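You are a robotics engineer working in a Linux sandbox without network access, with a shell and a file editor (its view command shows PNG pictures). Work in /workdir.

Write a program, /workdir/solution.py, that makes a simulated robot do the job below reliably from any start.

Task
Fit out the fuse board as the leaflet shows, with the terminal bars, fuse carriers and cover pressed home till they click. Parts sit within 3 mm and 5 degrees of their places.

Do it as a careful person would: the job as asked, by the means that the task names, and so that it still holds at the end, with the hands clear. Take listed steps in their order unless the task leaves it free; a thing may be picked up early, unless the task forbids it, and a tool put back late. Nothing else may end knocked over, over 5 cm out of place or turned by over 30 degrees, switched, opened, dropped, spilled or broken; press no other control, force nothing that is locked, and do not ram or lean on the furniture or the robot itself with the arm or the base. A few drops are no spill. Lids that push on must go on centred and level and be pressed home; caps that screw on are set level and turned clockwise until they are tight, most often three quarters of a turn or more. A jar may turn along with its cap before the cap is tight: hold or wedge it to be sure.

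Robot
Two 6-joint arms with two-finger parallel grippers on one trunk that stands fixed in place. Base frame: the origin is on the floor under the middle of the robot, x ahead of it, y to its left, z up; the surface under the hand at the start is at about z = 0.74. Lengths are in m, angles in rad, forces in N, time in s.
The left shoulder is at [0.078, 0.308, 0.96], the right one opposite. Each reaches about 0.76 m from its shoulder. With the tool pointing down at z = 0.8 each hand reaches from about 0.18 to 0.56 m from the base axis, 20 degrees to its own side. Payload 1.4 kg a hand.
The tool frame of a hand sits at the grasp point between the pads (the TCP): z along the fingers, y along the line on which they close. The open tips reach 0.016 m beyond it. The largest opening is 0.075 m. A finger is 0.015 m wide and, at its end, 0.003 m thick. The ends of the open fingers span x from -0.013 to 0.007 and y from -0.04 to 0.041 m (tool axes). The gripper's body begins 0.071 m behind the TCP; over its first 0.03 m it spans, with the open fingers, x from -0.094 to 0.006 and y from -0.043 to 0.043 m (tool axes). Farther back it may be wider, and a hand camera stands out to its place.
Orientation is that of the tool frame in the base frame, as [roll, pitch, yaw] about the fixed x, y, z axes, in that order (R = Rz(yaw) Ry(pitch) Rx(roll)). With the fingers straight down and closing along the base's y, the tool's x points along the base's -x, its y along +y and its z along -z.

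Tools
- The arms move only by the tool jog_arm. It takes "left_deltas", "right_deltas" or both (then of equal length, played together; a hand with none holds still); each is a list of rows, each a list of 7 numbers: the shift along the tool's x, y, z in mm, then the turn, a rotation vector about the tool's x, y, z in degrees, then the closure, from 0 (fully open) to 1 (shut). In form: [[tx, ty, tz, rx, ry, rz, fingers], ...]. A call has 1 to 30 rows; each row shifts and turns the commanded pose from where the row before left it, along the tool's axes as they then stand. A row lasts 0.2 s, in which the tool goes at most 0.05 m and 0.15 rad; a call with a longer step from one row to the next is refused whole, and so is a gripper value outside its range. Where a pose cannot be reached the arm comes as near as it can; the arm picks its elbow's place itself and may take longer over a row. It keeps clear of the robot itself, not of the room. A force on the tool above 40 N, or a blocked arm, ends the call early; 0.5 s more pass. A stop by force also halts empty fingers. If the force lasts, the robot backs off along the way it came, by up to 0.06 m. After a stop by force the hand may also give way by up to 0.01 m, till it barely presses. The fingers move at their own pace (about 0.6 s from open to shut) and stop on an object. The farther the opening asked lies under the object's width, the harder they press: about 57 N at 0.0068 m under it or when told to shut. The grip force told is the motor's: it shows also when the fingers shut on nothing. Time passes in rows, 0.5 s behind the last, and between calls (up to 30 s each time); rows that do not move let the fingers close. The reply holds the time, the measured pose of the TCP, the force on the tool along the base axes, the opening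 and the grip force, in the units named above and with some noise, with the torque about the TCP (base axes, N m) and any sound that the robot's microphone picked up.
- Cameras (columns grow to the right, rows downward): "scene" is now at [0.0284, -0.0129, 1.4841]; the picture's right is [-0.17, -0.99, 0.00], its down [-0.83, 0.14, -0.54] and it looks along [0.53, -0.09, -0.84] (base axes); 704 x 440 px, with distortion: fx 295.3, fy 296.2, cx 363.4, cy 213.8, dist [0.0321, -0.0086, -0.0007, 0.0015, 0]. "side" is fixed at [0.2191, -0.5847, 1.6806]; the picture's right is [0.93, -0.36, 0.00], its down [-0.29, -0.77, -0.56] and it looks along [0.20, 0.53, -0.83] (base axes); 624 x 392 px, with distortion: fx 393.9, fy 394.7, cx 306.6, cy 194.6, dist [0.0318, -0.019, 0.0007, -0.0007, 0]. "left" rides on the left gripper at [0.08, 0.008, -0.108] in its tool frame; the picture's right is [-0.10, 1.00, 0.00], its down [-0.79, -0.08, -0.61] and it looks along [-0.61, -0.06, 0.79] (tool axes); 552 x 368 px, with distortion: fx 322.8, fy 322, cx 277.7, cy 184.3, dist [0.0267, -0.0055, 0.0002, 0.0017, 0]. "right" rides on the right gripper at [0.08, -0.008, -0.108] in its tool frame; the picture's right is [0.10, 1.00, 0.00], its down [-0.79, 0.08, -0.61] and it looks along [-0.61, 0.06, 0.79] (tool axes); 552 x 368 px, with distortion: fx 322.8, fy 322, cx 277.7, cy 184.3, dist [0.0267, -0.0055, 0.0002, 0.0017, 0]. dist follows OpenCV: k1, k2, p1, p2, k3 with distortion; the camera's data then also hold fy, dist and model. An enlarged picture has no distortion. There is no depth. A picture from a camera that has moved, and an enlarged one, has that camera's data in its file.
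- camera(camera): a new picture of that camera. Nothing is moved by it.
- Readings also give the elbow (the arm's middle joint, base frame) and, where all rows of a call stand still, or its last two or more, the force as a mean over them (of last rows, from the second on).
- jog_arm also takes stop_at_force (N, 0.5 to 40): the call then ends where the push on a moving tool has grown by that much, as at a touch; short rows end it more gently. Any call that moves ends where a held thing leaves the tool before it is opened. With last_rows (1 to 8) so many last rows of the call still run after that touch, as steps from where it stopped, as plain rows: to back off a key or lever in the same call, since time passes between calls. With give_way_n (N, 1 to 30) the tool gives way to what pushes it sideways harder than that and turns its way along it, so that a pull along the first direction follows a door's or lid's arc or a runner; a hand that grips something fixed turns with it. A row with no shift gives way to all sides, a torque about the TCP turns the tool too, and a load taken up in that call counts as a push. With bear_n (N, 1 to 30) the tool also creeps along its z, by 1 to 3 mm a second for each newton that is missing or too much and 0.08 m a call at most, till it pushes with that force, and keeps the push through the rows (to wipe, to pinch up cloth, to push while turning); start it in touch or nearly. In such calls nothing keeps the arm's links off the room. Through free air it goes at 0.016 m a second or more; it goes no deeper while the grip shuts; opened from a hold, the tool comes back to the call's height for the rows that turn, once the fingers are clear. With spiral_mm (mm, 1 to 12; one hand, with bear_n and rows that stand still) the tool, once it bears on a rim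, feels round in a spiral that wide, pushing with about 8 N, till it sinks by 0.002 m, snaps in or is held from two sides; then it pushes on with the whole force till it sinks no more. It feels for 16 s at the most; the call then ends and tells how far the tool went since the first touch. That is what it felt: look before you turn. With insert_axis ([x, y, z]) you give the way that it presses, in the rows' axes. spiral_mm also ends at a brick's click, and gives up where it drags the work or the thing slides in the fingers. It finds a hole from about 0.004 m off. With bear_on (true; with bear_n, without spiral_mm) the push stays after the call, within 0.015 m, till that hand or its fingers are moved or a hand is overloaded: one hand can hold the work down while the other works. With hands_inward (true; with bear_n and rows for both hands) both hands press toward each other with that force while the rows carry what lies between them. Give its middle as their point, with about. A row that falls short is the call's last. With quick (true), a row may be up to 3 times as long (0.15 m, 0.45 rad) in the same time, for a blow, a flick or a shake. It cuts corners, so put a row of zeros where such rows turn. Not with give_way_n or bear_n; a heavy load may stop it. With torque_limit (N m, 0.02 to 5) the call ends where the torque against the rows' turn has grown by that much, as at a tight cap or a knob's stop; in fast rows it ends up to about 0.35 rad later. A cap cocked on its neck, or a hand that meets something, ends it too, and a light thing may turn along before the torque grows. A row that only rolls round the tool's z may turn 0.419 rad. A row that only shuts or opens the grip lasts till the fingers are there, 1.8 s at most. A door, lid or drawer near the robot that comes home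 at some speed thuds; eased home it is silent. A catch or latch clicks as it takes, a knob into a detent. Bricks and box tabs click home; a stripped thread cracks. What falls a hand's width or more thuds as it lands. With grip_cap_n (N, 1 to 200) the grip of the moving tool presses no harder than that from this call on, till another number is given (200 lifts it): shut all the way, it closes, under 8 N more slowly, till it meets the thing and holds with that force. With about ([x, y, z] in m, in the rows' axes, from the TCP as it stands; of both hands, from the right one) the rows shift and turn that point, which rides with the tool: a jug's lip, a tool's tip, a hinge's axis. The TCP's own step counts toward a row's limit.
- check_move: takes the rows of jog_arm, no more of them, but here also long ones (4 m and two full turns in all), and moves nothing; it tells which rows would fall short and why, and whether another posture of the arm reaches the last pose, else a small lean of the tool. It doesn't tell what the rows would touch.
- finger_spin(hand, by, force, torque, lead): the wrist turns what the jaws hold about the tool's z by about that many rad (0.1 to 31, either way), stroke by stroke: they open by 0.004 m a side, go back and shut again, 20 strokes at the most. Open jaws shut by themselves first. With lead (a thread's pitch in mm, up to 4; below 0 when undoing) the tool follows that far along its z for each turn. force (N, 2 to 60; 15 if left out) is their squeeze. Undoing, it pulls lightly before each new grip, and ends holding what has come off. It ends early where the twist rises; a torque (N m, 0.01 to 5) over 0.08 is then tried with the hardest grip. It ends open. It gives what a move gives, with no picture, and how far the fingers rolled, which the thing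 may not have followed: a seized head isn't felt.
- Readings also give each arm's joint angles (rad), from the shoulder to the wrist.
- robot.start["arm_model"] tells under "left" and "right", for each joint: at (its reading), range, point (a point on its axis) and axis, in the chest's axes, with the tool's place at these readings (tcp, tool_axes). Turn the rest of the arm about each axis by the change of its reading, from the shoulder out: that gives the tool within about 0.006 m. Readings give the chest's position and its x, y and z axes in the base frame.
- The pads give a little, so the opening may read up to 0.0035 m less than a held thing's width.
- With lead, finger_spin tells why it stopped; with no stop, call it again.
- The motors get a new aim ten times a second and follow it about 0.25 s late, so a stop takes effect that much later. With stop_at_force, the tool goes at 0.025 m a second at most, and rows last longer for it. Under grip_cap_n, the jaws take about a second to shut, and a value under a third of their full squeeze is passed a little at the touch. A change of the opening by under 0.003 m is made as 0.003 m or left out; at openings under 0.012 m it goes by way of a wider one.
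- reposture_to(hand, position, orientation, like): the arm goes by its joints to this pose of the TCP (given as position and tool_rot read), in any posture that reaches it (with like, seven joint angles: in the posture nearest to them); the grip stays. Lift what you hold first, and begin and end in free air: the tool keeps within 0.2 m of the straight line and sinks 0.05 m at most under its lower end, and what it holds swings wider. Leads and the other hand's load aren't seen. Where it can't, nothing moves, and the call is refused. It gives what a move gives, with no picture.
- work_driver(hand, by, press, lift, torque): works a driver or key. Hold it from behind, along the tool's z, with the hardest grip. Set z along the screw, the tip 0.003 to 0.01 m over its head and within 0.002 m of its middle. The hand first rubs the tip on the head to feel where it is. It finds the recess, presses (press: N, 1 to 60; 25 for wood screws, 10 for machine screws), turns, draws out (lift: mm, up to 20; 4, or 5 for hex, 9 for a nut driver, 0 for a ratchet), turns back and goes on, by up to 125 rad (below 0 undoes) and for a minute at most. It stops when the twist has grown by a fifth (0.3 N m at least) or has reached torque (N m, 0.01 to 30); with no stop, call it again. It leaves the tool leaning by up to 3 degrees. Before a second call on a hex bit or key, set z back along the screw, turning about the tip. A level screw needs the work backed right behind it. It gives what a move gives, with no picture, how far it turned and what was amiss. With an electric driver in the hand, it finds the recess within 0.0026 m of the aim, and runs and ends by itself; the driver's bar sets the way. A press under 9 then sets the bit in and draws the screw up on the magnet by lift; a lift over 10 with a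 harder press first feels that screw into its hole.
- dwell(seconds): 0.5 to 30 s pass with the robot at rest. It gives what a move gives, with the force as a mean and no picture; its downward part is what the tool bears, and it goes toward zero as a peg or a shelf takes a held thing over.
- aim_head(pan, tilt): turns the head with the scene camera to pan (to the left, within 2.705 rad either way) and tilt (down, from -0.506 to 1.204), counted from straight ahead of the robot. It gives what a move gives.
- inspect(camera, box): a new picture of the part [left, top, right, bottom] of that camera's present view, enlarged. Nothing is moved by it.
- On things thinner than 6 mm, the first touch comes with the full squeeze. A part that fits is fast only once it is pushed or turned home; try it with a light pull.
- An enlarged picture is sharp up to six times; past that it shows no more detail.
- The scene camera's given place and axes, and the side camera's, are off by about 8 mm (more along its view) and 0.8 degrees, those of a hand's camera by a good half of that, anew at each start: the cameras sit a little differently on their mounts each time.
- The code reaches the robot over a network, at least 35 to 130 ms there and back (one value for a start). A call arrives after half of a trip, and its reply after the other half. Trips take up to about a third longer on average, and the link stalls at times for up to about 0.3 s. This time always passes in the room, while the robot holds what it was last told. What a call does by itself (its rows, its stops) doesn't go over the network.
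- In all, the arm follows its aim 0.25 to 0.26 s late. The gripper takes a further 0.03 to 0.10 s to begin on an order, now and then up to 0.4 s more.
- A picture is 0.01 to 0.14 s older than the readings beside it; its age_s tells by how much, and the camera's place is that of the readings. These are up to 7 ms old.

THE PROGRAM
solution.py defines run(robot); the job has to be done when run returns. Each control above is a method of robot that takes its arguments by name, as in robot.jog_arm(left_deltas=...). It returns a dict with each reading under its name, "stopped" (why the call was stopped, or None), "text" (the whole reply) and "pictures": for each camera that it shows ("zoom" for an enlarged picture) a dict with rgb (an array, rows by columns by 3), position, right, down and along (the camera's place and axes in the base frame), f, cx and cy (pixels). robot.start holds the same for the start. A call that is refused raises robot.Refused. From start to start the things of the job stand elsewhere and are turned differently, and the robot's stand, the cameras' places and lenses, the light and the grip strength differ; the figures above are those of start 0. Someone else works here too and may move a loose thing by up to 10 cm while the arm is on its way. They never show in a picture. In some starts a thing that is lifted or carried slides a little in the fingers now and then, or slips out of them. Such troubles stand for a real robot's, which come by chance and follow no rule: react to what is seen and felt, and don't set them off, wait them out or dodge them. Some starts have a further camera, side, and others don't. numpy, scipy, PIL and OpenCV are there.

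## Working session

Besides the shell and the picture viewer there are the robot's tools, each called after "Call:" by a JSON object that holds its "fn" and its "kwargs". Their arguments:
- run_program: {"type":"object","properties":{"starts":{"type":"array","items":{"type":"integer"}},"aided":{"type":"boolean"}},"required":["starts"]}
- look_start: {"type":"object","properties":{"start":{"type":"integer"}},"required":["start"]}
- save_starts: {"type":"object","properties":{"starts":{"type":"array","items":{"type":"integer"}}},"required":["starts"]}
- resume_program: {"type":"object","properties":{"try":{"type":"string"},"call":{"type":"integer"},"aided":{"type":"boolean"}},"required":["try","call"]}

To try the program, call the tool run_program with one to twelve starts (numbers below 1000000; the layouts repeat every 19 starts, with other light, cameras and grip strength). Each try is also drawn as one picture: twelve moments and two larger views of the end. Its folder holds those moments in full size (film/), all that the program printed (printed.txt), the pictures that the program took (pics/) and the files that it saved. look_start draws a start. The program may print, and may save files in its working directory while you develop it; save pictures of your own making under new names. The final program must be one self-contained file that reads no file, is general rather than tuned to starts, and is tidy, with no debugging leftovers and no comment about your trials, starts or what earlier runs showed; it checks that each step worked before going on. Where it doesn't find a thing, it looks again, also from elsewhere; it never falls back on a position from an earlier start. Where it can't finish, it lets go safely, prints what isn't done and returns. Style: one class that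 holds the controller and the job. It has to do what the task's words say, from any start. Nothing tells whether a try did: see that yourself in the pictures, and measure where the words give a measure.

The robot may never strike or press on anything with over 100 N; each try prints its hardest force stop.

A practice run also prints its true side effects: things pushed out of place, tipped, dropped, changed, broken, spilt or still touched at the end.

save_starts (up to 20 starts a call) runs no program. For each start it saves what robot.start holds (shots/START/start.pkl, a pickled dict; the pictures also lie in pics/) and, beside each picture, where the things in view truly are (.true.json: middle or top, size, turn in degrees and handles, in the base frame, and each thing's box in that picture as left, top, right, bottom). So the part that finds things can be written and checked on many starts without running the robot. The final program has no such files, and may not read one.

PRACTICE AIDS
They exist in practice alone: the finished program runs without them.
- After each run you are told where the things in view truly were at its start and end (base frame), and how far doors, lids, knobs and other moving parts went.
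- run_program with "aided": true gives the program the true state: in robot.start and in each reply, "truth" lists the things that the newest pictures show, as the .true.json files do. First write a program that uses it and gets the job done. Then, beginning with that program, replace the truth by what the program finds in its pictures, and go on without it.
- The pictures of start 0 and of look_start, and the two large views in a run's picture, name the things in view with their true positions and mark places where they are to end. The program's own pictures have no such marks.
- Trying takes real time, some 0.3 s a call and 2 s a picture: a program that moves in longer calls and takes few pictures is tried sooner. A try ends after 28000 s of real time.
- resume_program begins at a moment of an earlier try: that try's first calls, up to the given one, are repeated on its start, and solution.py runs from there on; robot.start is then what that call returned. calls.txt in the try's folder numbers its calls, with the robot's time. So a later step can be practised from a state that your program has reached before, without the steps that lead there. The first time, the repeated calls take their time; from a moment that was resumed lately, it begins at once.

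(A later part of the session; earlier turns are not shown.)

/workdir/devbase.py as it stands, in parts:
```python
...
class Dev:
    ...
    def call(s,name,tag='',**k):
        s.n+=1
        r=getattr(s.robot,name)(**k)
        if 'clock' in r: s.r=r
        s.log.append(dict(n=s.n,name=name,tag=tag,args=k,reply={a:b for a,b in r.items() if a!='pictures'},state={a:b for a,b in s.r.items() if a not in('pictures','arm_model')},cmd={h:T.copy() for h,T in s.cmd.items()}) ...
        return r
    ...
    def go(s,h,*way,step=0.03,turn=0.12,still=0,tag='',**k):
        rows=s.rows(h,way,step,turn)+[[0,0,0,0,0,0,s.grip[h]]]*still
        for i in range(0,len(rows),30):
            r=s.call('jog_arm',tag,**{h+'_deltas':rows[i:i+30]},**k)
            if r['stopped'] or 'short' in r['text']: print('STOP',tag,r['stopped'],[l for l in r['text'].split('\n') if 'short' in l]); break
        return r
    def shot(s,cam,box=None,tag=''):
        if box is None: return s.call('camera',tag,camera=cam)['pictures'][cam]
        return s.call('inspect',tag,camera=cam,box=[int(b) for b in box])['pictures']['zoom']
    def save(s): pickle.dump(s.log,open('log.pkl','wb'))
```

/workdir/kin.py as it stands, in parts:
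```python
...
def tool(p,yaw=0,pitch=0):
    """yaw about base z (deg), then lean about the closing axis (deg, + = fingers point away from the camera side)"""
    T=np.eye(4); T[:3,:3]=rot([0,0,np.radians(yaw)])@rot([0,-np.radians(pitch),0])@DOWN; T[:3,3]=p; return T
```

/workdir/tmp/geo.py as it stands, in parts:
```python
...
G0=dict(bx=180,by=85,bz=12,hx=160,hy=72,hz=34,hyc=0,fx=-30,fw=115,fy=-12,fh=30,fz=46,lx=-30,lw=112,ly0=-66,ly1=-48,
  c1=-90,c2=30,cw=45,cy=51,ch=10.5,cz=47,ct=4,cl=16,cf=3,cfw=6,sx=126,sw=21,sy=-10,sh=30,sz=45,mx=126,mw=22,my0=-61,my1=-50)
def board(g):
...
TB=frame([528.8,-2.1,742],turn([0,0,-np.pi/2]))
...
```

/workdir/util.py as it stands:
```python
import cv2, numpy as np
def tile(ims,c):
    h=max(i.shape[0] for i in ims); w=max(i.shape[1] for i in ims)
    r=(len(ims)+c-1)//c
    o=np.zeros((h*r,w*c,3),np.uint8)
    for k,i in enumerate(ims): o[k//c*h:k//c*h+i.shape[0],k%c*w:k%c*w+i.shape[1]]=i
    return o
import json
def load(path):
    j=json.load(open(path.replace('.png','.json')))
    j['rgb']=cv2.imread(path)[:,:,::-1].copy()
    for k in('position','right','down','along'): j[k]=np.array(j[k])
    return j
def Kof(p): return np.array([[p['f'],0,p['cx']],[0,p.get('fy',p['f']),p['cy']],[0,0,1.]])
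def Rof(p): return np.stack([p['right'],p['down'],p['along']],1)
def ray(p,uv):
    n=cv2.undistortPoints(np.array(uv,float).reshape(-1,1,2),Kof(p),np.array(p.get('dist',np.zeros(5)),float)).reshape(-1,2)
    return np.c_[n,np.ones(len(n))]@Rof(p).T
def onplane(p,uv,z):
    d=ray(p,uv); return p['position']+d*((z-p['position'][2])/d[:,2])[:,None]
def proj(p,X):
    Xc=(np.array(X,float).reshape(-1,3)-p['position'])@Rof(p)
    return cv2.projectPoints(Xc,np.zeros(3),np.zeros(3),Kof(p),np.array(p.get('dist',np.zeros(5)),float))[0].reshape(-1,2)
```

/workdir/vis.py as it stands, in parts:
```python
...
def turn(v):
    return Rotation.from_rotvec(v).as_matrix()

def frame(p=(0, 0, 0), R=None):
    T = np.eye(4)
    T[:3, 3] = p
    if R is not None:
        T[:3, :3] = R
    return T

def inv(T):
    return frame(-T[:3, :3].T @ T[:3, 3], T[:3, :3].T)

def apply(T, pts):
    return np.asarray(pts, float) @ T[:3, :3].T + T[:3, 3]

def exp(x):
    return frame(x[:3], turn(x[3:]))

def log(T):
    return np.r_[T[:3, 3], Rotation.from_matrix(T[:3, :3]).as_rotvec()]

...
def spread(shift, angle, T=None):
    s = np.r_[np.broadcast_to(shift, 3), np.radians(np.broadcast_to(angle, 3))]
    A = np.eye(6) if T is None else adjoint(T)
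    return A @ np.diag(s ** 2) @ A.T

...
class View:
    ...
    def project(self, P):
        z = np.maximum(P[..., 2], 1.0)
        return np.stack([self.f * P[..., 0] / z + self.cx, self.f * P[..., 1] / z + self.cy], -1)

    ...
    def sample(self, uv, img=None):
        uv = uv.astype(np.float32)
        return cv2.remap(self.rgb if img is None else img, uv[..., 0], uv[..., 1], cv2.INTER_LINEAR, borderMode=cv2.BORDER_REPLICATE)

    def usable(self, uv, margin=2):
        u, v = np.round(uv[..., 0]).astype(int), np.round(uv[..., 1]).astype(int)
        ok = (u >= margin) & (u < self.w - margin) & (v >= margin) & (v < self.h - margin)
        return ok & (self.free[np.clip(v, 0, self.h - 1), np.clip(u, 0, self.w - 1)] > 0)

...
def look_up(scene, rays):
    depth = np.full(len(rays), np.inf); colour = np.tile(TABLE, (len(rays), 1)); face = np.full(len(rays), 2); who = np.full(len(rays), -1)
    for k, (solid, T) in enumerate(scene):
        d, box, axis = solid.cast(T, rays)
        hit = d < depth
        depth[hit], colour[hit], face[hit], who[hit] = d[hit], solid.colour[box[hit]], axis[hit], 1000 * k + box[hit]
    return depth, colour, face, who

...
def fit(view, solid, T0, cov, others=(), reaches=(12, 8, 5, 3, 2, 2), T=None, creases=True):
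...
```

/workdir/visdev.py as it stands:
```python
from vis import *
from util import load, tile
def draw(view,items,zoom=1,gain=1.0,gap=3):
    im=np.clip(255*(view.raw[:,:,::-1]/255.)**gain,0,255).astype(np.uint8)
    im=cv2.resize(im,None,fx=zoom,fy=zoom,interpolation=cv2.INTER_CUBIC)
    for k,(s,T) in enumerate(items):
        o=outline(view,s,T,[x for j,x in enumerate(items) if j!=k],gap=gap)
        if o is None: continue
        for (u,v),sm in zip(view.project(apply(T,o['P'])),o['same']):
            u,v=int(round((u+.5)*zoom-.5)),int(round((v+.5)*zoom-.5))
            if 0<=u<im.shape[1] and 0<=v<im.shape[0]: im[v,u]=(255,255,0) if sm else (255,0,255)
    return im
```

View /workdir/tmp/a.png

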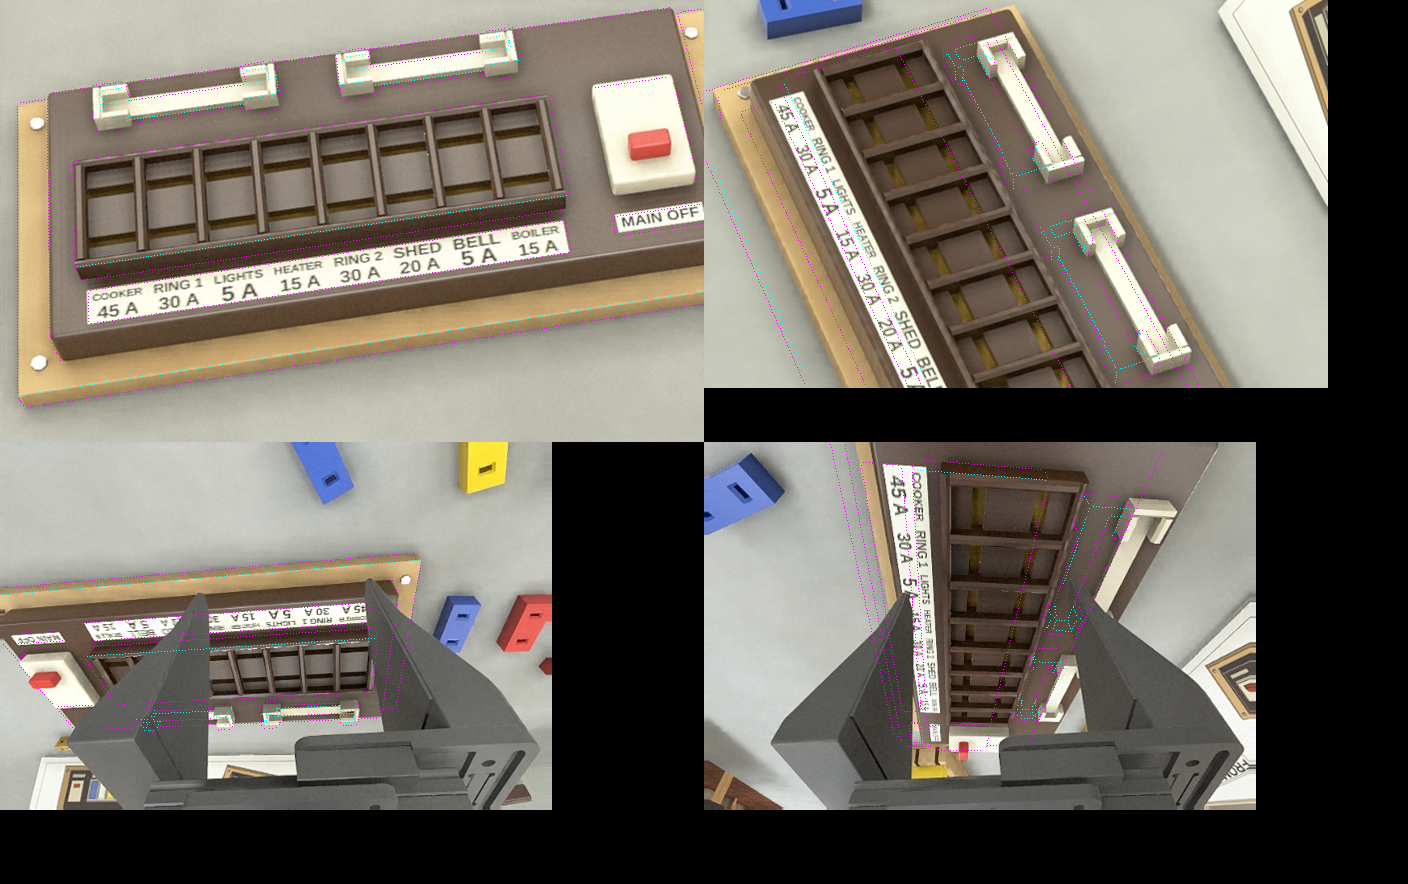

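```bash
cd /workdir; python3 - <<'EOF'
s=open('devbase.py').read()
s=s.replace("""        if box is None: return s.call('camera',tag,camera=cam)['pictures'][cam]
        return s.call('inspect',tag,camera=cam,box=[int(b) for b in box])['pictures']['zoom']""",
"""        if box is None: p=s.call('camera',tag,camera=cam)['pictures'][cam]
        else: p=s.call('inspect',tag,camera=cam,box=[int(b) for b in box])['pictures']['zoom']
        s.log[-1]['pic']=p; s.log[-1]['cam']=cam; return p""")
open('devbase.py','w').write(s)
EOF
cat > exp.py <<'EOF'
def run(robot):
    d=Dev(robot)
    p=robot.start['pictures']['scene']
    def px(X):
        c=np.array(X)-p['position']; return p['f']*(c@p['right'])/(c@p['along'])+p['cx'],p['f']*(c@p['down'])/(c@p['along'])+p['cy']
    for X,w in (([.52,0,.76],85),([.52,.07,.76],58),([.52,-.08,.76],58)):
        u,v=px(X); d.shot('scene',[u-w,v-w*.62,u+w,v+w*.62],tag='board')
    for h,sg in (('left',1),('right',-1)):
        d.go(h,tool([.30,sg*.35,.93],0,-10),still=2)
        for g in (0,.35,.7,.87,1):
            d.grip[h]=g; d.go(h,still=4); d.shot(h,tag='finger')
        d.grip[h]=0.7
        ys=(.12,.06,0,-.06,-.07,0,.12) if h=='left' else (-.08,-.02,.04,.10,.12,.04,-.08)
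        ps=(20,25,30,35,40,40,35) if h=='left' else (20,25,30,40,45,45,35)
        zs=(.83,.84,.83,.84,.83,.86,.87)
        for y,pi,z in zip(ys,ps,zs):
            d.go(h,tool([.50,y,z+.03],0,pi),tool([.50,y,z],0,pi),still=2); d.shot(h,tag='board')
        for P,yaw,pi in (([.42,.05*sg,.88],0,0),([.46,.12*sg,.88],-30*sg,0),([.52,.10*sg,.84],-80*sg,10),([.52,.05*sg,.84],-60*sg,25),([.50,.15*sg,.86],20*sg,20)):
            d.go(h,tool(P,yaw,pi),still=2); d.shot(h,tag='board')
        d.go(h,tool([.3,sg*.42,.95],0,0))
    d.grip={'left':0.7,'right':0}
    d.go('left',tool([.38,.1,.95],0,0),still=3)
    for P,yaw,pi in (([.38,-.02,.92],90,40),([.38,-.03,.95],60,40)):
        d.go('right',tool(P,yaw,pi),still=2); d.shot('right',tag='side')
    d.go('left',tool([.38,.1,.95],-90,0),still=3)
    for P,yaw,pi in (([.38,-.03,.92],90,40),):
        d.go('right',tool(P,yaw,pi),still=2); d.shot('right',tag='side');d.shot('right',[180,60,380,200],tag='side')
    d.save()
EOF
cat kin.py devbase.py exp.py > solution.py
```

```text
(no output)
```

Call:
{"fn": "run_program", "kwargs": {"starts": [0,3]}}

```text
start 0: the program ran to its end; ended at 98 s after 84 calls; force stops 0; side effects: none; picture: runs/007_start0/film.png
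truly, at the start (base frame, m): green fuse shield middle [0.379, 0.273, 0.747], turned -100.0 degrees; red fuse shield middle [0.566, 0.333, 0.747], turned -104.0 degrees; white fuse shield middle [0.483, 0.4, 0.747], turned -65.0 degrees; blue fuse shield middle [0.379, 0.107, 0.747], turned -64.0 degrees; red fuse shield middle [0.527, 0.279, 0.747], turned -93.0 degrees; yellow fuse shield middle [0.382, 0.206, 0.747], turned -78.0 degrees; white fuse shield middle [0.483, 0.35, 0.747], turned -84.0 degrees; blue fuse shield middle [0.524, 0.22, 0.747], turned -96.0 degrees; green fuse carrier middle [0.429, -0.437, 0.767], turned -77.0 degrees; red fuse carrier middle [0.394, -0.285, 0.767], turned -77.0 degrees; white fuse carrier middle [0.484, -0.318, 0.767], turned -77.0 degrees; blue fuse carrier middle [0.418, -0.387, 0.767], turned -77.0 degrees; red fuse carrier middle [0.507, -0.419, 0.767], turned -77.0 degrees; yellow fuse carrier middle [0.472, -0.267, 0.767], turned -77.0 degrees; white fuse carrier middle [0.406, -0.336, 0.767], turned -77.0 degrees; blue fuse carrier middle [0.496, -0.369, 0.767], turned -77.0 degrees
truly, at the end (base frame, m): green fuse shield middle [0.379, 0.273, 0.747], turned -100.0 degrees; red fuse shield middle [0.566, 0.333, 0.747], turned -104.0 degrees; white fuse shield middle [0.483, 0.4, 0.747], turned -65.0 degrees; blue fuse shield middle [0.379, 0.107, 0.747], turned -64.0 degrees; red fuse shield middle [0.527, 0.279, 0.747], turned -93.0 degrees; yellow fuse shield middle [0.382, 0.206, 0.747], turned -78.0 degrees; white fuse shield middle [0.483, 0.35, 0.747], turned -84.0 degrees; blue fuse shield middle [0.524, 0.22, 0.747], turned -96.0 degrees; green fuse carrier middle [0.429, -0.437, 0.767], turned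 -77.0 degrees; red fuse carrier middle [0.394, -0.285, 0.767], turned -77.0 degrees; white fuse carrier middle [0.484, -0.318, 0.767], turned -77.0 degrees; blue fuse carrier middle [0.418, -0.387, 0.767], turned -77.0 degrees; red fuse carrier middle [0.507, -0.419, 0.767], turned -77.0 degrees; yellow fuse carrier middle [0.472, -0.267, 0.767], turned -77.0 degrees; white fuse carrier middle [0.406, -0.336, 0.767], turned -77.0 degrees; blue fuse carrier middle [0.496, -0.369, 0.767], turned -77.0 degrees

start 3: the program ran to its end; ended at 104 s after 84 calls; force stops 0; side effects: none; picture: runs/007_start3/film.png
truly, at the start (base frame, m): green fuse shield middle [0.391, 0.178, 0.747], turned -110.0 degrees; red fuse shield middle [0.48, 0.28, 0.747], turned -76.0 degrees; white fuse shield middle [0.456, 0.426, 0.747], turned -110.0 degrees; blue fuse shield middle [0.4, 0.233, 0.747], turned -93.0 degrees; red fuse shield middle [0.58, 0.292, 0.747], turned -75.0 degrees; yellow fuse shield middle [0.435, 0.346, 0.747], turned -66.0 degrees; white fuse shield middle [0.621, 0.382, 0.747], turned -122.0 degrees; blue fuse shield middle [0.579, 0.241, 0.747], turned -80.0 degrees; green fuse carrier middle [0.428, -0.414, 0.767], turned -72.0 degrees; red fuse carrier middle [0.379, -0.266, 0.767], turned -72.0 degrees; white fuse carrier middle [0.471, -0.29, 0.767], turned -72.0 degrees; blue fuse carrier middle [0.412, -0.365, 0.767], turned -72.0 degrees; red fuse carrier middle [0.504, -0.389, 0.767], turned -72.0 degrees; yellow fuse carrier middle [0.455, -0.241, 0.767], turned -72.0 degrees; white fuse carrier middle [0.396, -0.316, 0.767], turned -72.0 degrees; blue fuse carrier middle [0.488, -0.34, 0.767], turned -72.0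 degrees
truly, at the end (base frame, m): green fuse shield middle [0.391, 0.178, 0.747], turned -110.0 degrees; red fuse shield middle [0.48, 0.28, 0.747], turned -76.0 degrees; white fuse shield middle [0.456, 0.426, 0.747], turned -110.0 degrees; blue fuse shield middle [0.4, 0.233, 0.747], turned -93.0 degrees; red fuse shield middle [0.58, 0.292, 0.747], turned -75.0 degrees; yellow fuse shield middle [0.435, 0.346, 0.747], turned -66.0 degrees; white fuse shield middle [0.621, 0.382, 0.747], turned -122.0 degrees; blue fuse shield middle [0.579, 0.241, 0.747], turned -80.0 degrees; green fuse carrier middle [0.428, -0.414, 0.767], turned -72.0 degrees; red fuse carrier middle [0.379, -0.266, 0.767], turned -72.0 degrees; white fuse carrier middle [0.471, -0.29, 0.767], turned -72.0 degrees; blue fuse carrier middle [0.412, -0.365, 0.767], turned -72.0 degrees; red fuse carrier middle [0.504, -0.389, 0.767], turned -72.0 degrees; yellow fuse carrier middle [0.455, -0.241, 0.767], turned -72.0 degrees; white fuse carrier middle [0.396, -0.316, 0.767], turned -72.0 degrees; blue fuse carrier middle [0.488, -0.34, 0.767], turned -72.0 degrees
```

```bash
cd /workdir; cat runs/007_start0/printed.txt; python3 -c "
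from util import *
import pickle
L=pickle.load(open('runs/007_start0/log.pkl','rb'))
f=[e for e in L if e['tag']=='finger']; print([(e['state'][e['cam']+'_opening']) for e in f])
s=[e for e in L if e['tag']=='side']
g=lambda e:(255*(e['pic']['rgb'][:,:,::-1]/255.)**.6).astype(np.uint8)
cv2.imwrite('tmp/a.png',tile([g(e) for e in [f[0],f[2],f[4],f[5],f[7]]+s],3))
"
```

```text
[0.0751, 0.049, 0.0231, 0.0099, 0.0, 0.0751, 0.049, 0.0231, 0.0099, 0.0]
```

View /workdir/tmp/a.png

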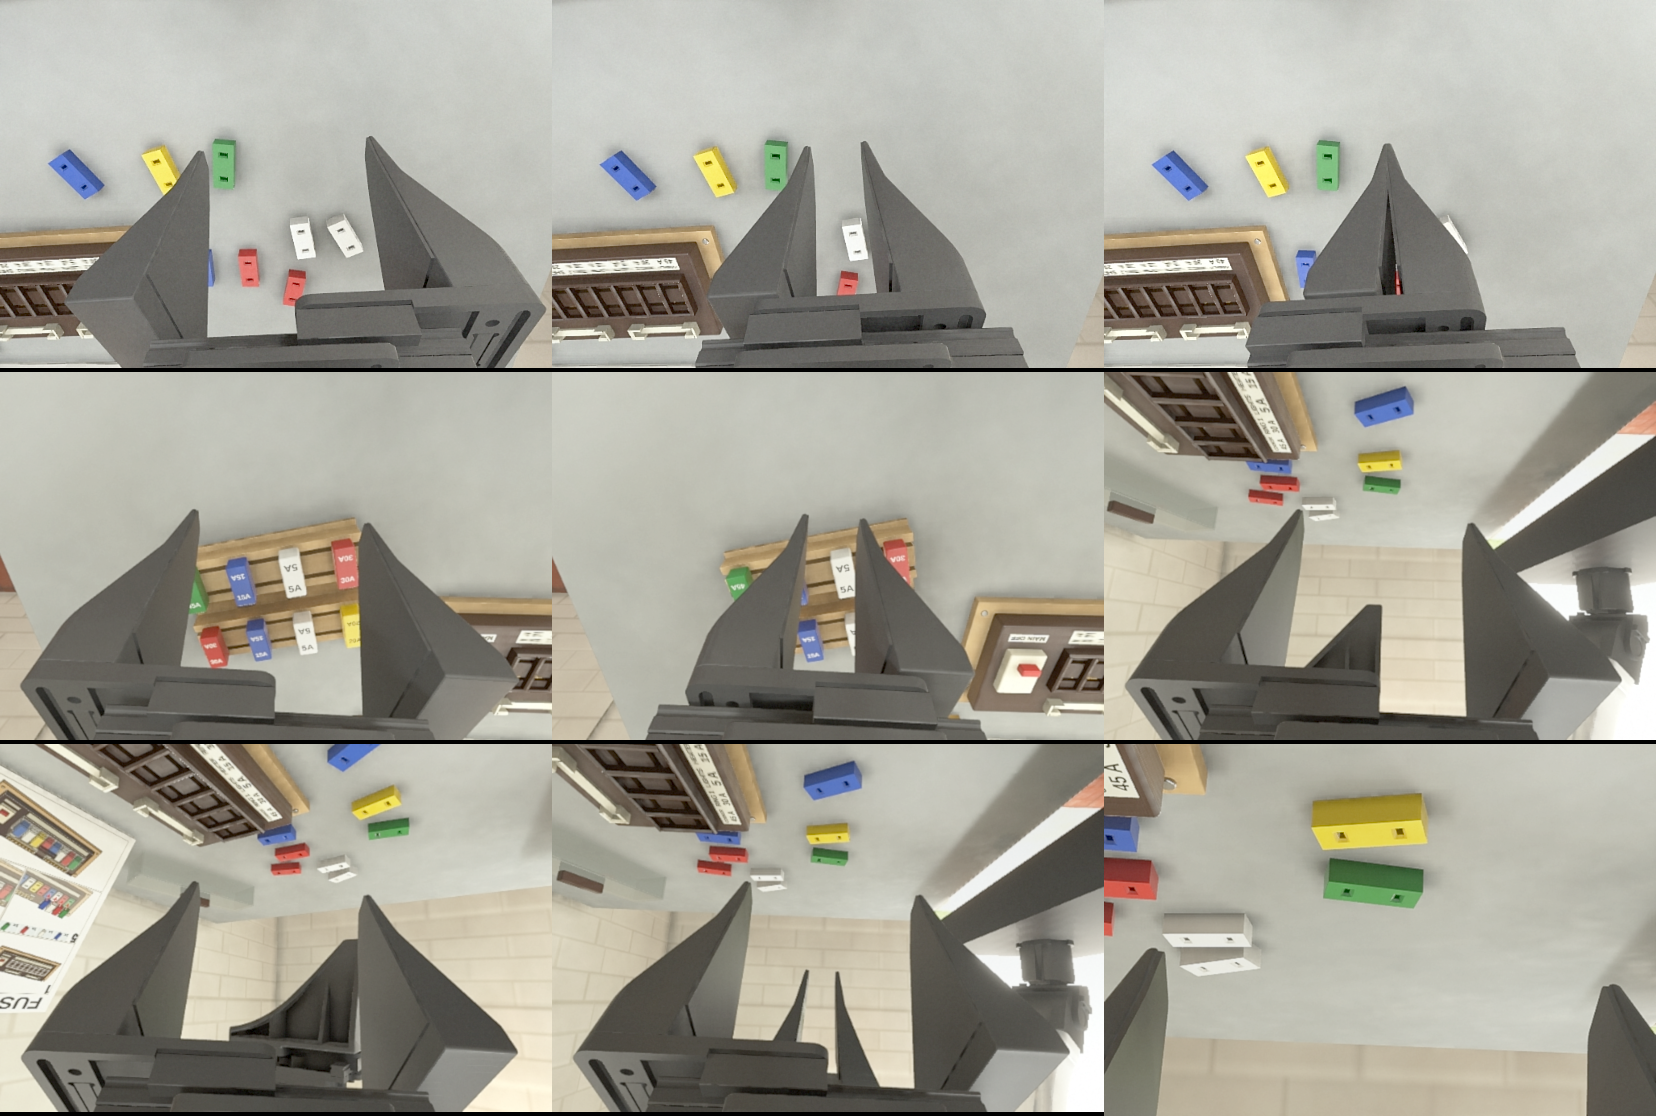

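```bash
cd /workdir; cat > tmp/tips.py <<'EOF'
import sys; sys.path.insert(0,'/workdir')
from visdev import *
import pickle,glob
from scipy.optimize import least_squares
np.set_printoptions(precision=2,suppress=True,linewidth=200)
def pose(r,h): return frame(np.array(r[h+'_position'])*1000,Rotation.from_euler('xyz',r[h+'_tool_rot']).as_matrix())
def apex(view,uv):
    k=view.f/323; r=int(26*k); up=4
    patch=cv2.getRectSubPix(view.rgb,(2*r+1,2*r+1),tuple(map(float,uv)))
    patch=cv2.resize(patch,None,fx=up,fy=up,interpolation=cv2.INTER_CUBIC)
    g=patch.max(2); dark=np.percentile(g,3); light=np.median(g[:len(g)//2])
    if light<dark+45: return None
    n,lab,st,_=cv2.connectedComponentsWithStats((g<(dark+light)/2).astype(np.uint8))
    c=[i for i in range(1,n) if st[i,1]+st[i,3]==len(g) and st[i,1]>0]
    if not c: return None
    i=max(c,key=lambda i:st[i,4]); top=st[i,1]
    if top+int(4*k*up)>=len(g): return None
    band=np.nonzero(lab[top:top+int(3*k*up)]==i)[1]
    if np.ptp(band)>9*k*up: return None
    return uv-r+(np.array([band.mean(),top-.5])+.5)/up-.5
if __name__=='__main__':
  for run in('007_start0','007_start3'):
    L=pickle.load(open(f'runs/{run}/log.pkl','rb'))
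    for h in('left','right'):
        obs=[]
        for e in L:
            if e['tag']=='finger' and e['cam']==h and e['state'][h+'_opening']>.02:
                v=View(e['pic']); M=inv(v.told)@pose(e['state'],h); o=e['state'][h+'_opening']*1000
                for s in(-1,1):
                    a=apex(v,v.project(apply(M,[6,s*(o/2+1),12])))
                    if a is not None: obs.append((s,o,a))
        f=lambda x:np.concatenate([v.project(apply(M,turn([x[4],0,x[5]])@np.array([0,s*(o/2+x[3]),0])+x[:3]))-a for s,o,a in obs]+[x[4:]*10])
        S=least_squares(f,[6,0,12,1,0,0]); print(run,h,len(obs),S.x,np.abs(S.fun).max())
  out={'left':[],'right':[]}
  for p in glob.glob('shots/*/start.pkl'):
    st=pickle.load(open(p,'rb'))
    for h in out:
        v=View(st['pictures'][h]); M=inv(v.told)@pose(st,h); o=st[h+'_opening']*1000
        obs=[(s,apex(v,v.project(apply(M,[6,s*(o/2+1),10])))) for s in(-1,1)]
        if any(a is None for s,a in obs): continue
        f=lambda x:np.concatenate([v.project(apply(M,np.array([0,s*(o/2+.7),0])+x))-a for s,a in obs])
        S=least_squares(f,[6,0,12]); out[h].append(np.r_[S.x,np.abs(S.fun).max()])
  for h in out: a=np.array(out[h]); print(h,len(a),np.median(a,0),a.mean(0),a.std(0)); print(a.T)
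EOF
python3 tmp/tips.py
```

```text
007_start0 left 5 [ 3.22  2.49 21.39  1.68 -0.01 -0.01] 0.12961768449306157
007_start0 right 6 [ 6.65  2.49 18.14  1.61  0.01 -0.  ] 0.5501121956649797
007_start3 left 5 [ 7.09  1.3  19.83  1.63  0.01  0.01] 0.28172927275198845
007_start3 right 6 [-0.59 -1.03 20.41  1.76  0.   -0.01] 0.33501473037426877
left 19 [10.53  0.37 10.98  0.43] [ 9.79 -0.08 10.96  0.55] [3.76 3.06 5.05 0.54]
[[ 8.58 10.48 13.54  7.39 -1.87 12.22  7.72 13.56 12.97  7.35  7.77  5.01 11.97 13.05 10.53  8.17 11.51 12.41 13.62]
 [ 1.53  0.37 -3.23  0.18  4.93  0.62  2.02  3.97 -0.07 -2.12  2.31  2.42 -2.08 -6.17 -5.06 -4.17  1.87 -2.14  3.35]
 [17.43 13.5   8.66 15.46 19.95 10.98  7.66  6.61 11.7  14.01  5.29 18.48 14.01  0.78  9.64 14.67  9.45  4.52  5.51]
 [ 0.97  0.35  0.03  0.47  0.33  0.47  0.    0.43  0.26  0.06  0.58  0.17  0.4   2.17  0.53  0.69  0.93  1.65  0.03]]
right 15 [ 6.11 -1.37 12.61  0.26] [ 7.01 -0.96 12.54  0.99] [4.   2.45 4.1  1.81]
[[ 1.29  3.07  3.53  6.11 13.59 14.32 11.   10.2  11.32  8.12  4.34  3.81  3.24  6.19  5.01]
 [-1.05  3.84 -3.15  1.08 -0.05 -4.45  1.7  -2.06 -3.81 -2.58 -1.86 -1.37  0.18  3.03 -3.79]
 [16.96 14.22 12.61 18.93 15.58  3.13  9.37  9.46 12.52  9.46  8.27 15.57 18.27 10.98 12.74]
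 [ 0.78  0.22  0.26  3.18  0.18  7.14  0.41  0.25  0.12  0.4   1.26  0.3   0.03  0.09  0.22]]
```

```bash
cd /workdir; cat > tmp/t.py <<'EOF'
from tips import *
L=pickle.load(open(f'runs/007_start0/log.pkl','rb'))
e=[e for e in L if e['tag']=='finger'][0]; v=View(e['pic']); M=inv(v.told)@pose(e['state'],'left')@frame(np.array([3.22,2.49,21.39])-[6,0,15.5])
for n,s,obs in (('mid',-1,[(75.1,173,191),(23.1,233,188),(0,264,184)]),('corner',-1,[(75.1,68,300),(23.1,158,292),(0,199,293)]),('mid',1,[(75.1,407,180),(23.1,335,181),(0,299,184)]),('bulge',1,[(75.1,500,243),(23.1,400,243),(0,357,246)]),('corner',1,[(75.1,546,308),(23.1,433,315),(0,380,318)]),('innerbot',-1,[(75.1,209,295),(23.1,264,295)]),('innerbot',1,[(75.1,383,292),(23.1,324,293)]),('slab',1,[(75.1,296,298),(23.1,195,300)])):
    f=lambda x:np.concatenate([v.project(apply(M,x+[0,s*o/2,0]))-(a,b) for o,a,b in obs])
    S=least_squares(f,[0,0,-10.]); print(n,s,S.x,np.abs(S.fun).max())
import cv2
s=[e for e in L if e['tag']=='side']
cv2.imwrite('tmp/a.png',np.hstack([cv2.resize((255*(e['pic']['rgb'][a:a+130,b:b+130,::-1]/255.)**.6).astype(np.uint8),None,fx=4,fy=4,interpolation=cv2.INTER_CUBIC) for e,a,b in ((s[0],200,180),(s[2],205,200))]))
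for e in (s[0],s[2]):
    v=View(e['pic']); print(apply(inv(v.told)@pose(e['state'],'left'),[0,0,15]))
EOF
PYTHONPATH=tmp python3 tmp/t.py
```

```text
Traceback (most recent call last):
  File "/workdir/tmp/t.py", line 1, in <module>
    from tips import *
  File "/workdir/tmp/tips.py", line 2, in <module>
    from visdev import *
  File "/workdir/visdev.py", line 1, in <module>
    from vis import *
  File "/workdir/vis.py", line 1, in <module>
    import cv2
ModuleNotFoundError: No module named 'cv2'
```

View /workdir/tmp/a.png

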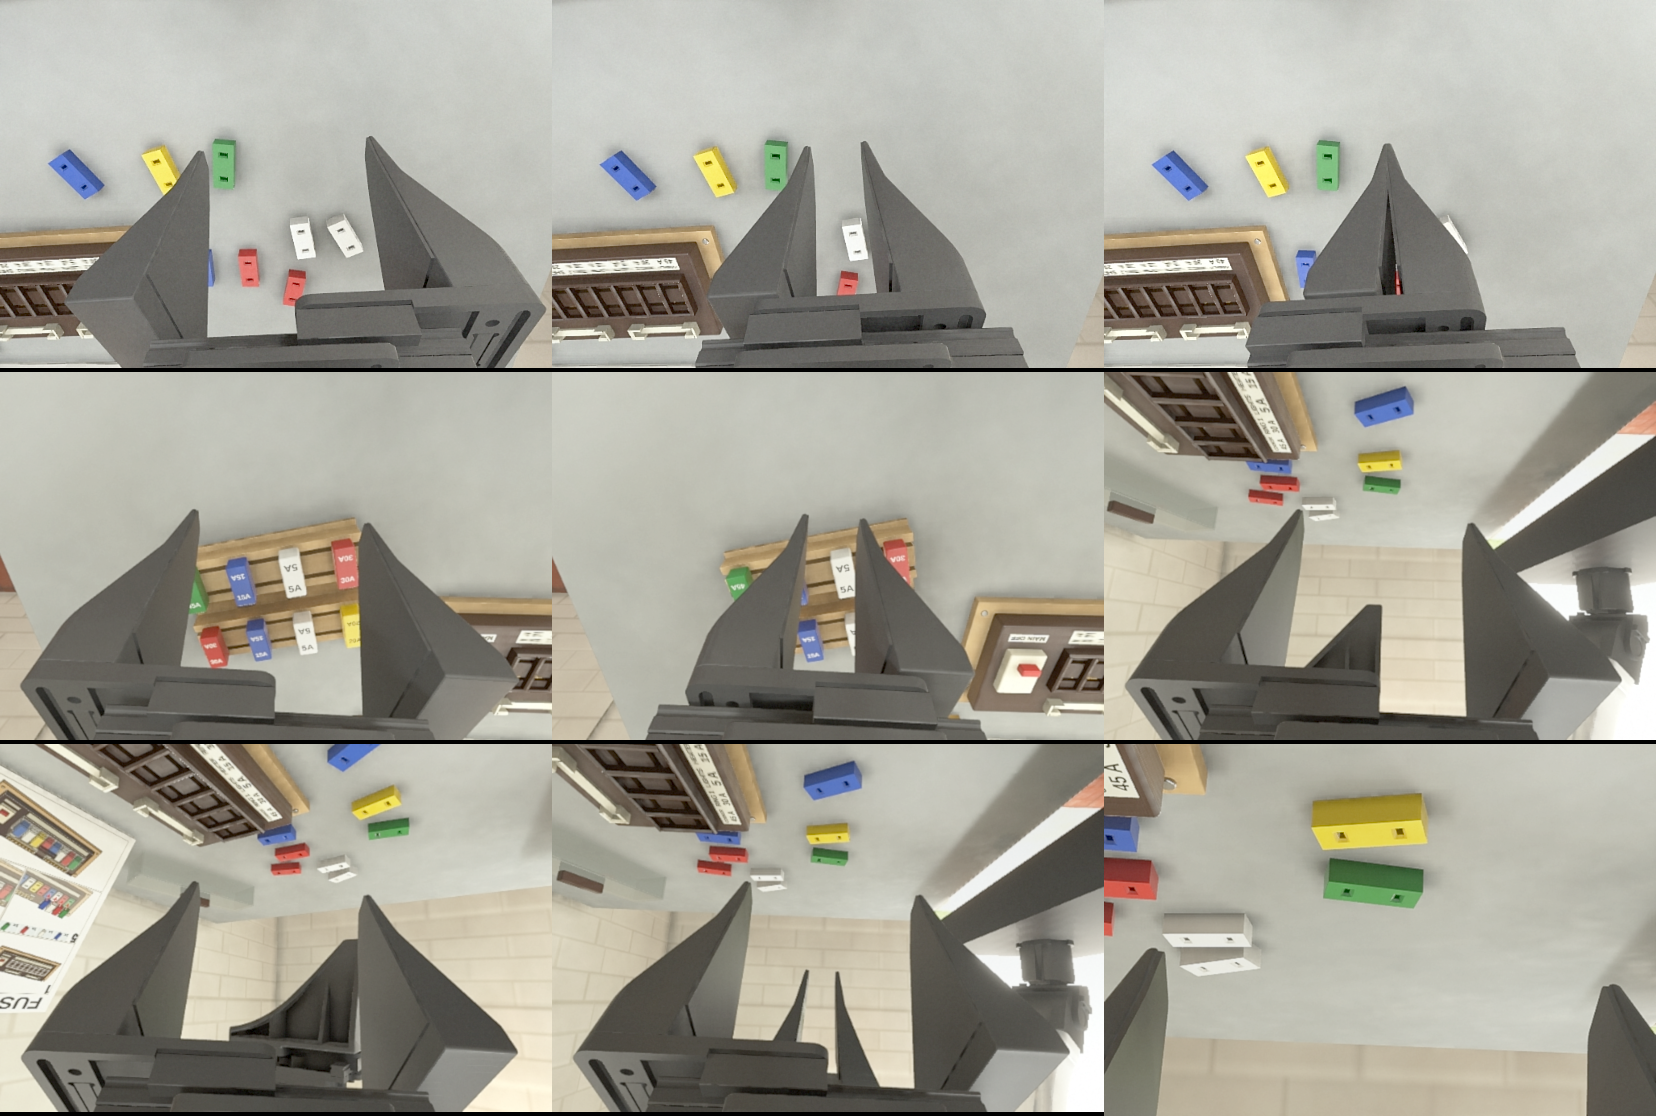

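```bash
cd /workdir; python3 tmp/t.py
```

```text
mid -1 [ 2.21 -8.95 -9.96] 1.7067661171026316
corner -1 [  6.53 -24.16 -61.45] 2.0594696150595837
mid 1 [ 10.08   6.11 -22.22] 2.8981795748379966
bulge 1 [ 12.23  19.83 -54.46] 4.114453521664245
corner 1 [  7.77  22.33 -72.21] 1.887672756115819
innerbot -1 [-49.54  -2.78 -25.68] 1.555971025021961
innerbot 1 [-47.28   1.66 -29.27] 1.1467094748538784
slab 1 [  9.17 -35.14 -66.22] 1.8212201729884896
[-12.34  36.78 247.29]
[-11.48  34.73 260.44]
```

View /workdir/tmp/a.png

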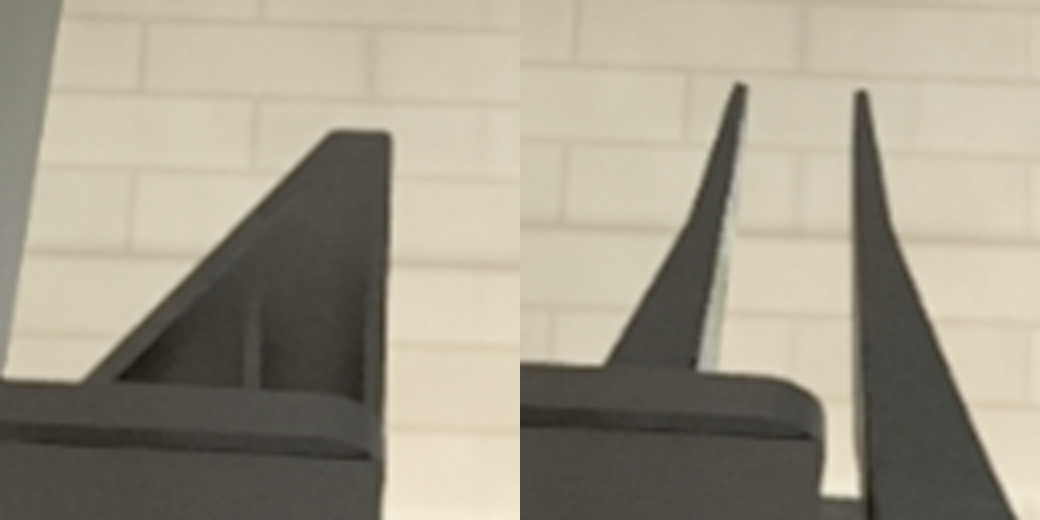

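```bash
cd /workdir
cat >> vis.py <<'EOF'

def search(view, solid, T0, cov, others=(), band=12.0, count=500, tries=1500, rounds=5, floor=0.0):
    """Cross-entropy search over poses, scored by the correlation of expected and seen colours."""
    rng = np.random.default_rng(0)
    corners = np.array([solid.span[:, [0, 1, 2], [i, j, k]] for i in (0, 1) for j in (0, 1) for k in (0, 1)]).reshape(-1, 3)
    mean, C, T = np.zeros(6), cov, T0
    for rnd in range(rounds):
        if rnd in (0, 2):
            P = apply(T, corners)
            uv = view.project(P)
            pad = band * view.f / max(np.median(P[:, 2]), 60)
            lo = np.maximum(uv.min(0) - pad, [-.15 * view.w, -.15 * view.h]); hi = np.minimum(uv.max(0) + pad, [1.15 * view.w, 1.15 * view.h])
            if (hi - lo < 8).any():
                return T0, 0.0
            cell = np.sqrt(np.prod(hi - lo) / 9000)
            grid = np.stack(np.meshgrid(np.arange(lo[0], hi[0], cell), np.arange(lo[1], hi[1], cell)), -1)
            rays = view.rays(grid.reshape(-1, 2))
            depth, colour, face, who = look_up([(solid, T), *others], rays)
            own = (who >= 0) & (who < 1000)
            Ti = inv(T)
            ground = (floor - Ti[2, 3]) / np.minimum(rays @ Ti[2, :3], -1e-6)
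            pts = apply(Ti, rays * np.where(who >= 0, depth, ground)[:, None])
            box = np.stack([corners.min(0), corners.max(0)])
            near = np.linalg.norm((pts - np.clip(pts, *box))[:, :2], axis=1) < band
            image = (colour * np.where(face == 2, 1, .8)[:, None]).reshape(*grid.shape[:2], 3).astype(np.float32)
            edge = np.linalg.norm(image - cv2.GaussianBlur(image, (0, 0), 3), axis=2).ravel()
            chance = (np.minimum(edge, 30) + 4) * (own | (near & (who < 0)))
            if (chance > 0).sum() < 30:
                return T0, 0.0
            pick = rng.choice(len(pts), min(count, int((chance > 0).sum())), replace=False, p=chance / chance.sum())
            pts, want = pts[pick], image.reshape(-1, 3)[pick]
        x = rng.multivariate_normal(mean, C, tries * (2 if rnd == 0 else 1), method="eigh")
        x[0] = mean
        R = T0[:3, :3] @ turn(x[:, 3:])
        uv = view.project(pts @ R.transpose(0, 2, 1) + (x[:, :3] @ T0[:3, :3].T + T0[:3, 3])[:, None])
        blur = np.clip(0.12 * np.median(uv.std(0)), 1, 6)
        seen = view.sample(uv, cv2.GaussianBlur(view.rgb, (0, 0), blur))
        w = view.usable(uv).astype(np.float32)
        n = w.sum(1) + 1e-3
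        a = seen - (np.einsum("hp,hpc->hc", w, seen) / n[:, None])[:, None]
        b = want[None] - (w @ want / n[:, None])[:, None]
        a, b = (v - 0.6 * v.mean(2, keepdims=True) for v in (a, b))
        dot = lambda u, v: np.einsum("hp,hp->h", w, np.einsum("hpc,hpc->hp", u, v))
        match = dot(a, b) / np.sqrt(dot(a, a) * dot(b, b) + 1e-3) * np.minimum(1, n / (0.7 * np.median(n) + 10))
        score = match - 0.004 * np.einsum("hi,ij,hj->h", x, np.linalg.inv(cov), x)
        best = np.argsort(-score)[:30]
        weight = np.exp((score[best] - score[best[0]]) / 0.03)
        mean = weight @ x[best] / weight.sum()
        C = 1.3 * np.cov(x[best].T) + 0.002 * cov
        T = T0 @ exp(mean)
    return T, match[best[0]]

FINGER = (np.array([[6, 0, 15.5], [6, 3, 15.5], [-6, 0, 15.5], [-6, 3, 15.5], [6, 8, -12], [-33, 0, -12], [6, 0, -12]]),
          np.array([[6, 0, -12], [6, 8, -12], [-33, 0, -12], [9, 25, -58], [9, 25, -75], [-80, -1, -60], [6, 0, -75]]))

def mask_hand(view, M, opening, margin=1.2):
    hidden = np.zeros((view.h, view.w), np.uint8)
    shapes = [(p + [0, opening / 2, 0]) * [1, s, 1] for p in FINGER for s in (-1, 1)]
    shapes.append(np.array([[9, y, z] for y in (-90, 90) for z in (-63, -120)]))
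    for p in shapes:
        cv2.fillConvexPoly(hidden, cv2.convexHull(np.round(view.project(apply(M, p))).astype(np.int32)), 1)
    r = int(margin * view.f / 130 + 1.5)
    view.free = 1 - cv2.dilate(hidden, cv2.getStructuringElement(cv2.MORPH_ELLIPSE, (2 * r + 1, 2 * r + 1)))
EOF
cat > tmp/bundle0.py <<'EOF'
from geo import *
from tips import *
import time
views=[]
def handcal(L,h):
    obs=[]
    for e in L:
        if e['tag']=='finger' and e['cam']==h and e['state'][h+'_opening']>.02:
            v=View(e['pic']); M=inv(v.told)@pose(e['state'],h); o=e['state'][h+'_opening']*1000
            for s in(-1,1):
                a=apex(v,v.project(apply(M,[6,s*(o/2+1),15])))
                if a is not None: obs.append((s,o,a))
    f=lambda x:np.concatenate([v.project(apply(M@exp(x),[6,s*(o/2+1.67),15.5]))-a for s,o,a in obs]+[x[3:]*20])
    return M@exp(least_squares(f,np.zeros(6)).x)
if __name__=='__main__':
  S=board(G0); out=[]; ims=[]
  for run in('007_start0','007_start3'):
    L=pickle.load(open(f'runs/{run}/log.pkl','rb'))
    M={h:handcal(L,h) for h in('left','right')}
    TBk=TB
    for e in L:
        if e['tag']!='board': continue
        v=View(e['pic']); h=e['cam']; t=time.time()
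        if h=='scene':
            T0=inv(v.told)@TBk; cov=spread([20,20,8],[1,1,4])
        else:
            W=pose(e['state'],h); mask_hand(v,M[h],e['state'][h+'_opening']*1000)
            T0=M[h]@inv(W)@TBk; cov=spread(7,2.5,inv(TBk)@W@frame([0,0,-60]))
        T,m=search(v,S,T0,cov)
        T,q,C=fit(v,S,T0,cov*4,T=T,reaches=(8,5,3,2,2))
        if h=='scene' and e['n']==1: TBk=v.told@T; TBk=frame([*TBk[:2,3],740],turn([0,0,np.arctan2(TBk[1,0],TBk[0,0])]))
        err=log(inv(W)@TBk@inv(T)@M[h]) if h!='scene' else np.zeros(6)
        print(run,h,round(m,2),round(q,2),err[:3],np.degrees(err[3:]),round(time.time()-t,1))
        out.append(dict(run=run,e=e,T=T,M=M.get(h),TB=TBk,free=v.free))
        im=draw(v,[(S,T)],1,.7); im[v.free==0]//=2; ims.append(im)
  pickle.dump(out,open('tmp/views.pkl','wb'))
  cv2.imwrite('tmp/a.png',tile([ims[i][:368,:552] for i in (3,7,11,13,19,20)],3))
EOF
python3 tmp/bundle0.py
```

```text
007_start0 scene 0.86 0.6 [0. 0. 0.] [0. 0. 0.] 0.8
007_start0 scene 0.87 0.61 [0. 0. 0.] [0. 0. 0.] 0.7
007_start0 scene 0.87 0.59 [0. 0. 0.] [0. 0. 0.] 0.7
007_start0 left 0.9 0.64 [13.59 -0.81 -0.53] [1.14 0.58 0.35] 0.7
007_start0 left 0.89 0.66 [13.47 -3.27 -2.94] [-0.41  1.57  0.23] 0.7
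007_start0 left 0.87 0.61 [13.15 -2.01 -1.31] [-0.48  1.22  0.29] 0.7
007_start0 left 0.84 0.48 [14.05 -0.07 -3.89] [0.56 1.13 0.87] 0.7
007_start0 left 0.86 0.6 [13.28  0.21 -3.99] [0.49 1.26 0.76] 0.7
007_start0 left 0.83 0.49 [12.33 -0.58 -3.91] [0.69 1.49 1.43] 0.7
007_start0 left 0.88 0.38 [ 12.99  -3.57 -11.15] [0.53 1.83 0.56] 0.7
007_start0 left 0.84 0.68 [12.14 -0.91  2.07] [0.66 0.4  0.17] 0.7
007_start0 left 0.89 0.63 [ 8.44 -9.44  1.03] [1.12 0.55 0.26] 0.7
007_start0 left 0.88 0.66 [ -0.32 -10.63   1.14] [ 2.6  -0.35  0.18] 0.7
007_start0 left 0.87 0.5 [  6.62 -10.92   1.51] [ 0.69 -0.18  0.12] 0.7
007_start0 left 0.88 0.54 [15.33  1.09 -2.52] [0.24 0.86 0.58] 0.7
007_start0 right 0.87 0.56 [12.49 -5.86 -2.4 ] [1.05 0.4  3.5 ] 0.7
007_start0 right 0.86 0.51 [12.29 -7.09 -1.43] [-0.09  0.67  3.2 ] 0.7
007_start0 right 0.91 0.65 [12.4  -3.57  1.89] [ 0.05 -0.59  3.05] 0.7
007_start0 right 0.88 0.59 [13.49 -8.87 -9.65] [-0.3   1.19  2.9 ] 0.7
007_start0 right 0.91 0.61 [12.66 -8.54 -8.06] [-0.43  0.99  2.92] 0.7
007_start0 right 0.79 0.64 [ 16.82  -1.95 -11.13] [ 1.15 -0.7   3.18] 0.6
007_start0 right 0.83 0.49 [18.7  -2.41 -7.78] [ 1.11 -1.81  3.31] 0.6
007_start0 right 0.88 0.63 [11.35 -8.3   3.6 ] [ 0.05 -0.11  3.24] 0.7
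007_start0 right 0.9 0.62 [12.1   1.8   3.92] [-0.38  0.53  3.1 ] 0.7
007_start0 right 0.81 0.59 [ 7.92 13.93 -1.16] [0.31 0.44 3.41] 0.7
007_start0 right 0.86 0.54 [12.4  10.12 -1.7 ] [1.07 0.21 3.17] 0.6
007_start0 right 0.88 0.5 [ 13.32  -5.   -13.04] [2.07 1.09 2.72] 0.6
007_start3 scene 0.9 0.61 [0. 0. 0.] [0. 0. 0.] 0.8
007_start3 scene 0.89 0.6 [0. 0. 0.] [0. 0. 0.] 0.8
007_start3 scene 0.85 0.53 [0. 0. 0.] [0. 0. 0.] 0.8
007_start3 left 0.91 0.66 [ -2.12 -15.64  -3.88] [ 3.32 -4.74 -0.01] 0.7
007_start3 left 0.89 0.58 [ -0.84 -19.62  -6.41] [ 2.74 -3.59 -0.59] 0.7
007_start3 left 0.87 0.55 [  0.84 -20.94  -6.71] [ 2.73 -3.17 -1.02] 0.7
007_start3 left 0.79 0.5 [  3.52 -14.55 -10.29] [ 5.79 -2.74 -0.46] 0.7
007_start3 left 0.82 0.62 [  4.61 -13.78 -17.64] [ 5.1  -1.68 -0.78] 0.7
007_start3 left 0.75 0.6 [  6.32 -19.94 -12.28] [ 4.19 -5.26 -1.08] 0.7
007_start3 left 0.81 0.6 [  5.37 -14.92  -8.6 ] [ 4.54 -7.53  0.09] 0.6
007_start3 left 0.84 0.75 [  1.43 -16.41   2.44] [ 4.19 -4.27  0.58] 0.7
007_start3 left 0.88 0.75 [ -8.23 -17.06   1.61] [ 0.63 -5.08  0.57] 0.7
007_start3 left 0.87 0.61 [-13.4   -0.96  -2.22] [-0.83 -3.07  0.95] 0.7
007_start3 left 0.83 0.52 [-13.61  -8.2    0.34] [-1.58 -5.03  1.83] 0.7
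007_start3 left 0.89 0.48 [  3.42 -16.17  -6.75] [ 4.51 -2.43 -0.58] 0.6
007_start3 right 0.87 0.52 [ -1.48 -15.64   4.51] [3.87 1.29 3.81] 0.7
007_start3 right 0.87 0.55 [ -1.76 -16.19   5.58] [3.83 0.64 3.41] 0.6
007_start3 right 0.92 0.63 [ -2.39 -19.37   8.5 ] [2.8  0.42 2.82] 0.6
007_start3 right 0.91 0.65 [ -1.06 -16.98  10.93] [ 3.37 -0.22  2.48] 0.6
007_start3 right 0.91 0.73 [  0.62 -17.73   9.11] [2.96 0.01 2.15] 0.7
007_start3 right 0.82 0.45 [ 2.45 -7.11 13.87] [ 4.32 -1.21  2.87] 0.7
007_start3 right 0.83 0.48 [  1.6  -11.93   4.41] [3.97 1.03 3.02] 0.6
007_start3 right 0.89 0.63 [ -5.77 -17.8    3.31] [ 3.12 -0.14  3.89] 0.6
007_start3 right 0.88 0.66 [  2.83 -13.85   2.69] [1.65 2.74 3.77] 0.7
007_start3 right 0.84 0.58 [15.65 -1.45 -2.58] [-0.8   3.39  4.12] 0.6
007_start3 right 0.89 0.56 [15.59 -7.42  3.57] [2.17 1.94 3.97] 0.7
007_start3 right 0.87 0.52 [ -1.37 -10.99   3.64] [ 3.66 -0.67  3.37] 0.7
```

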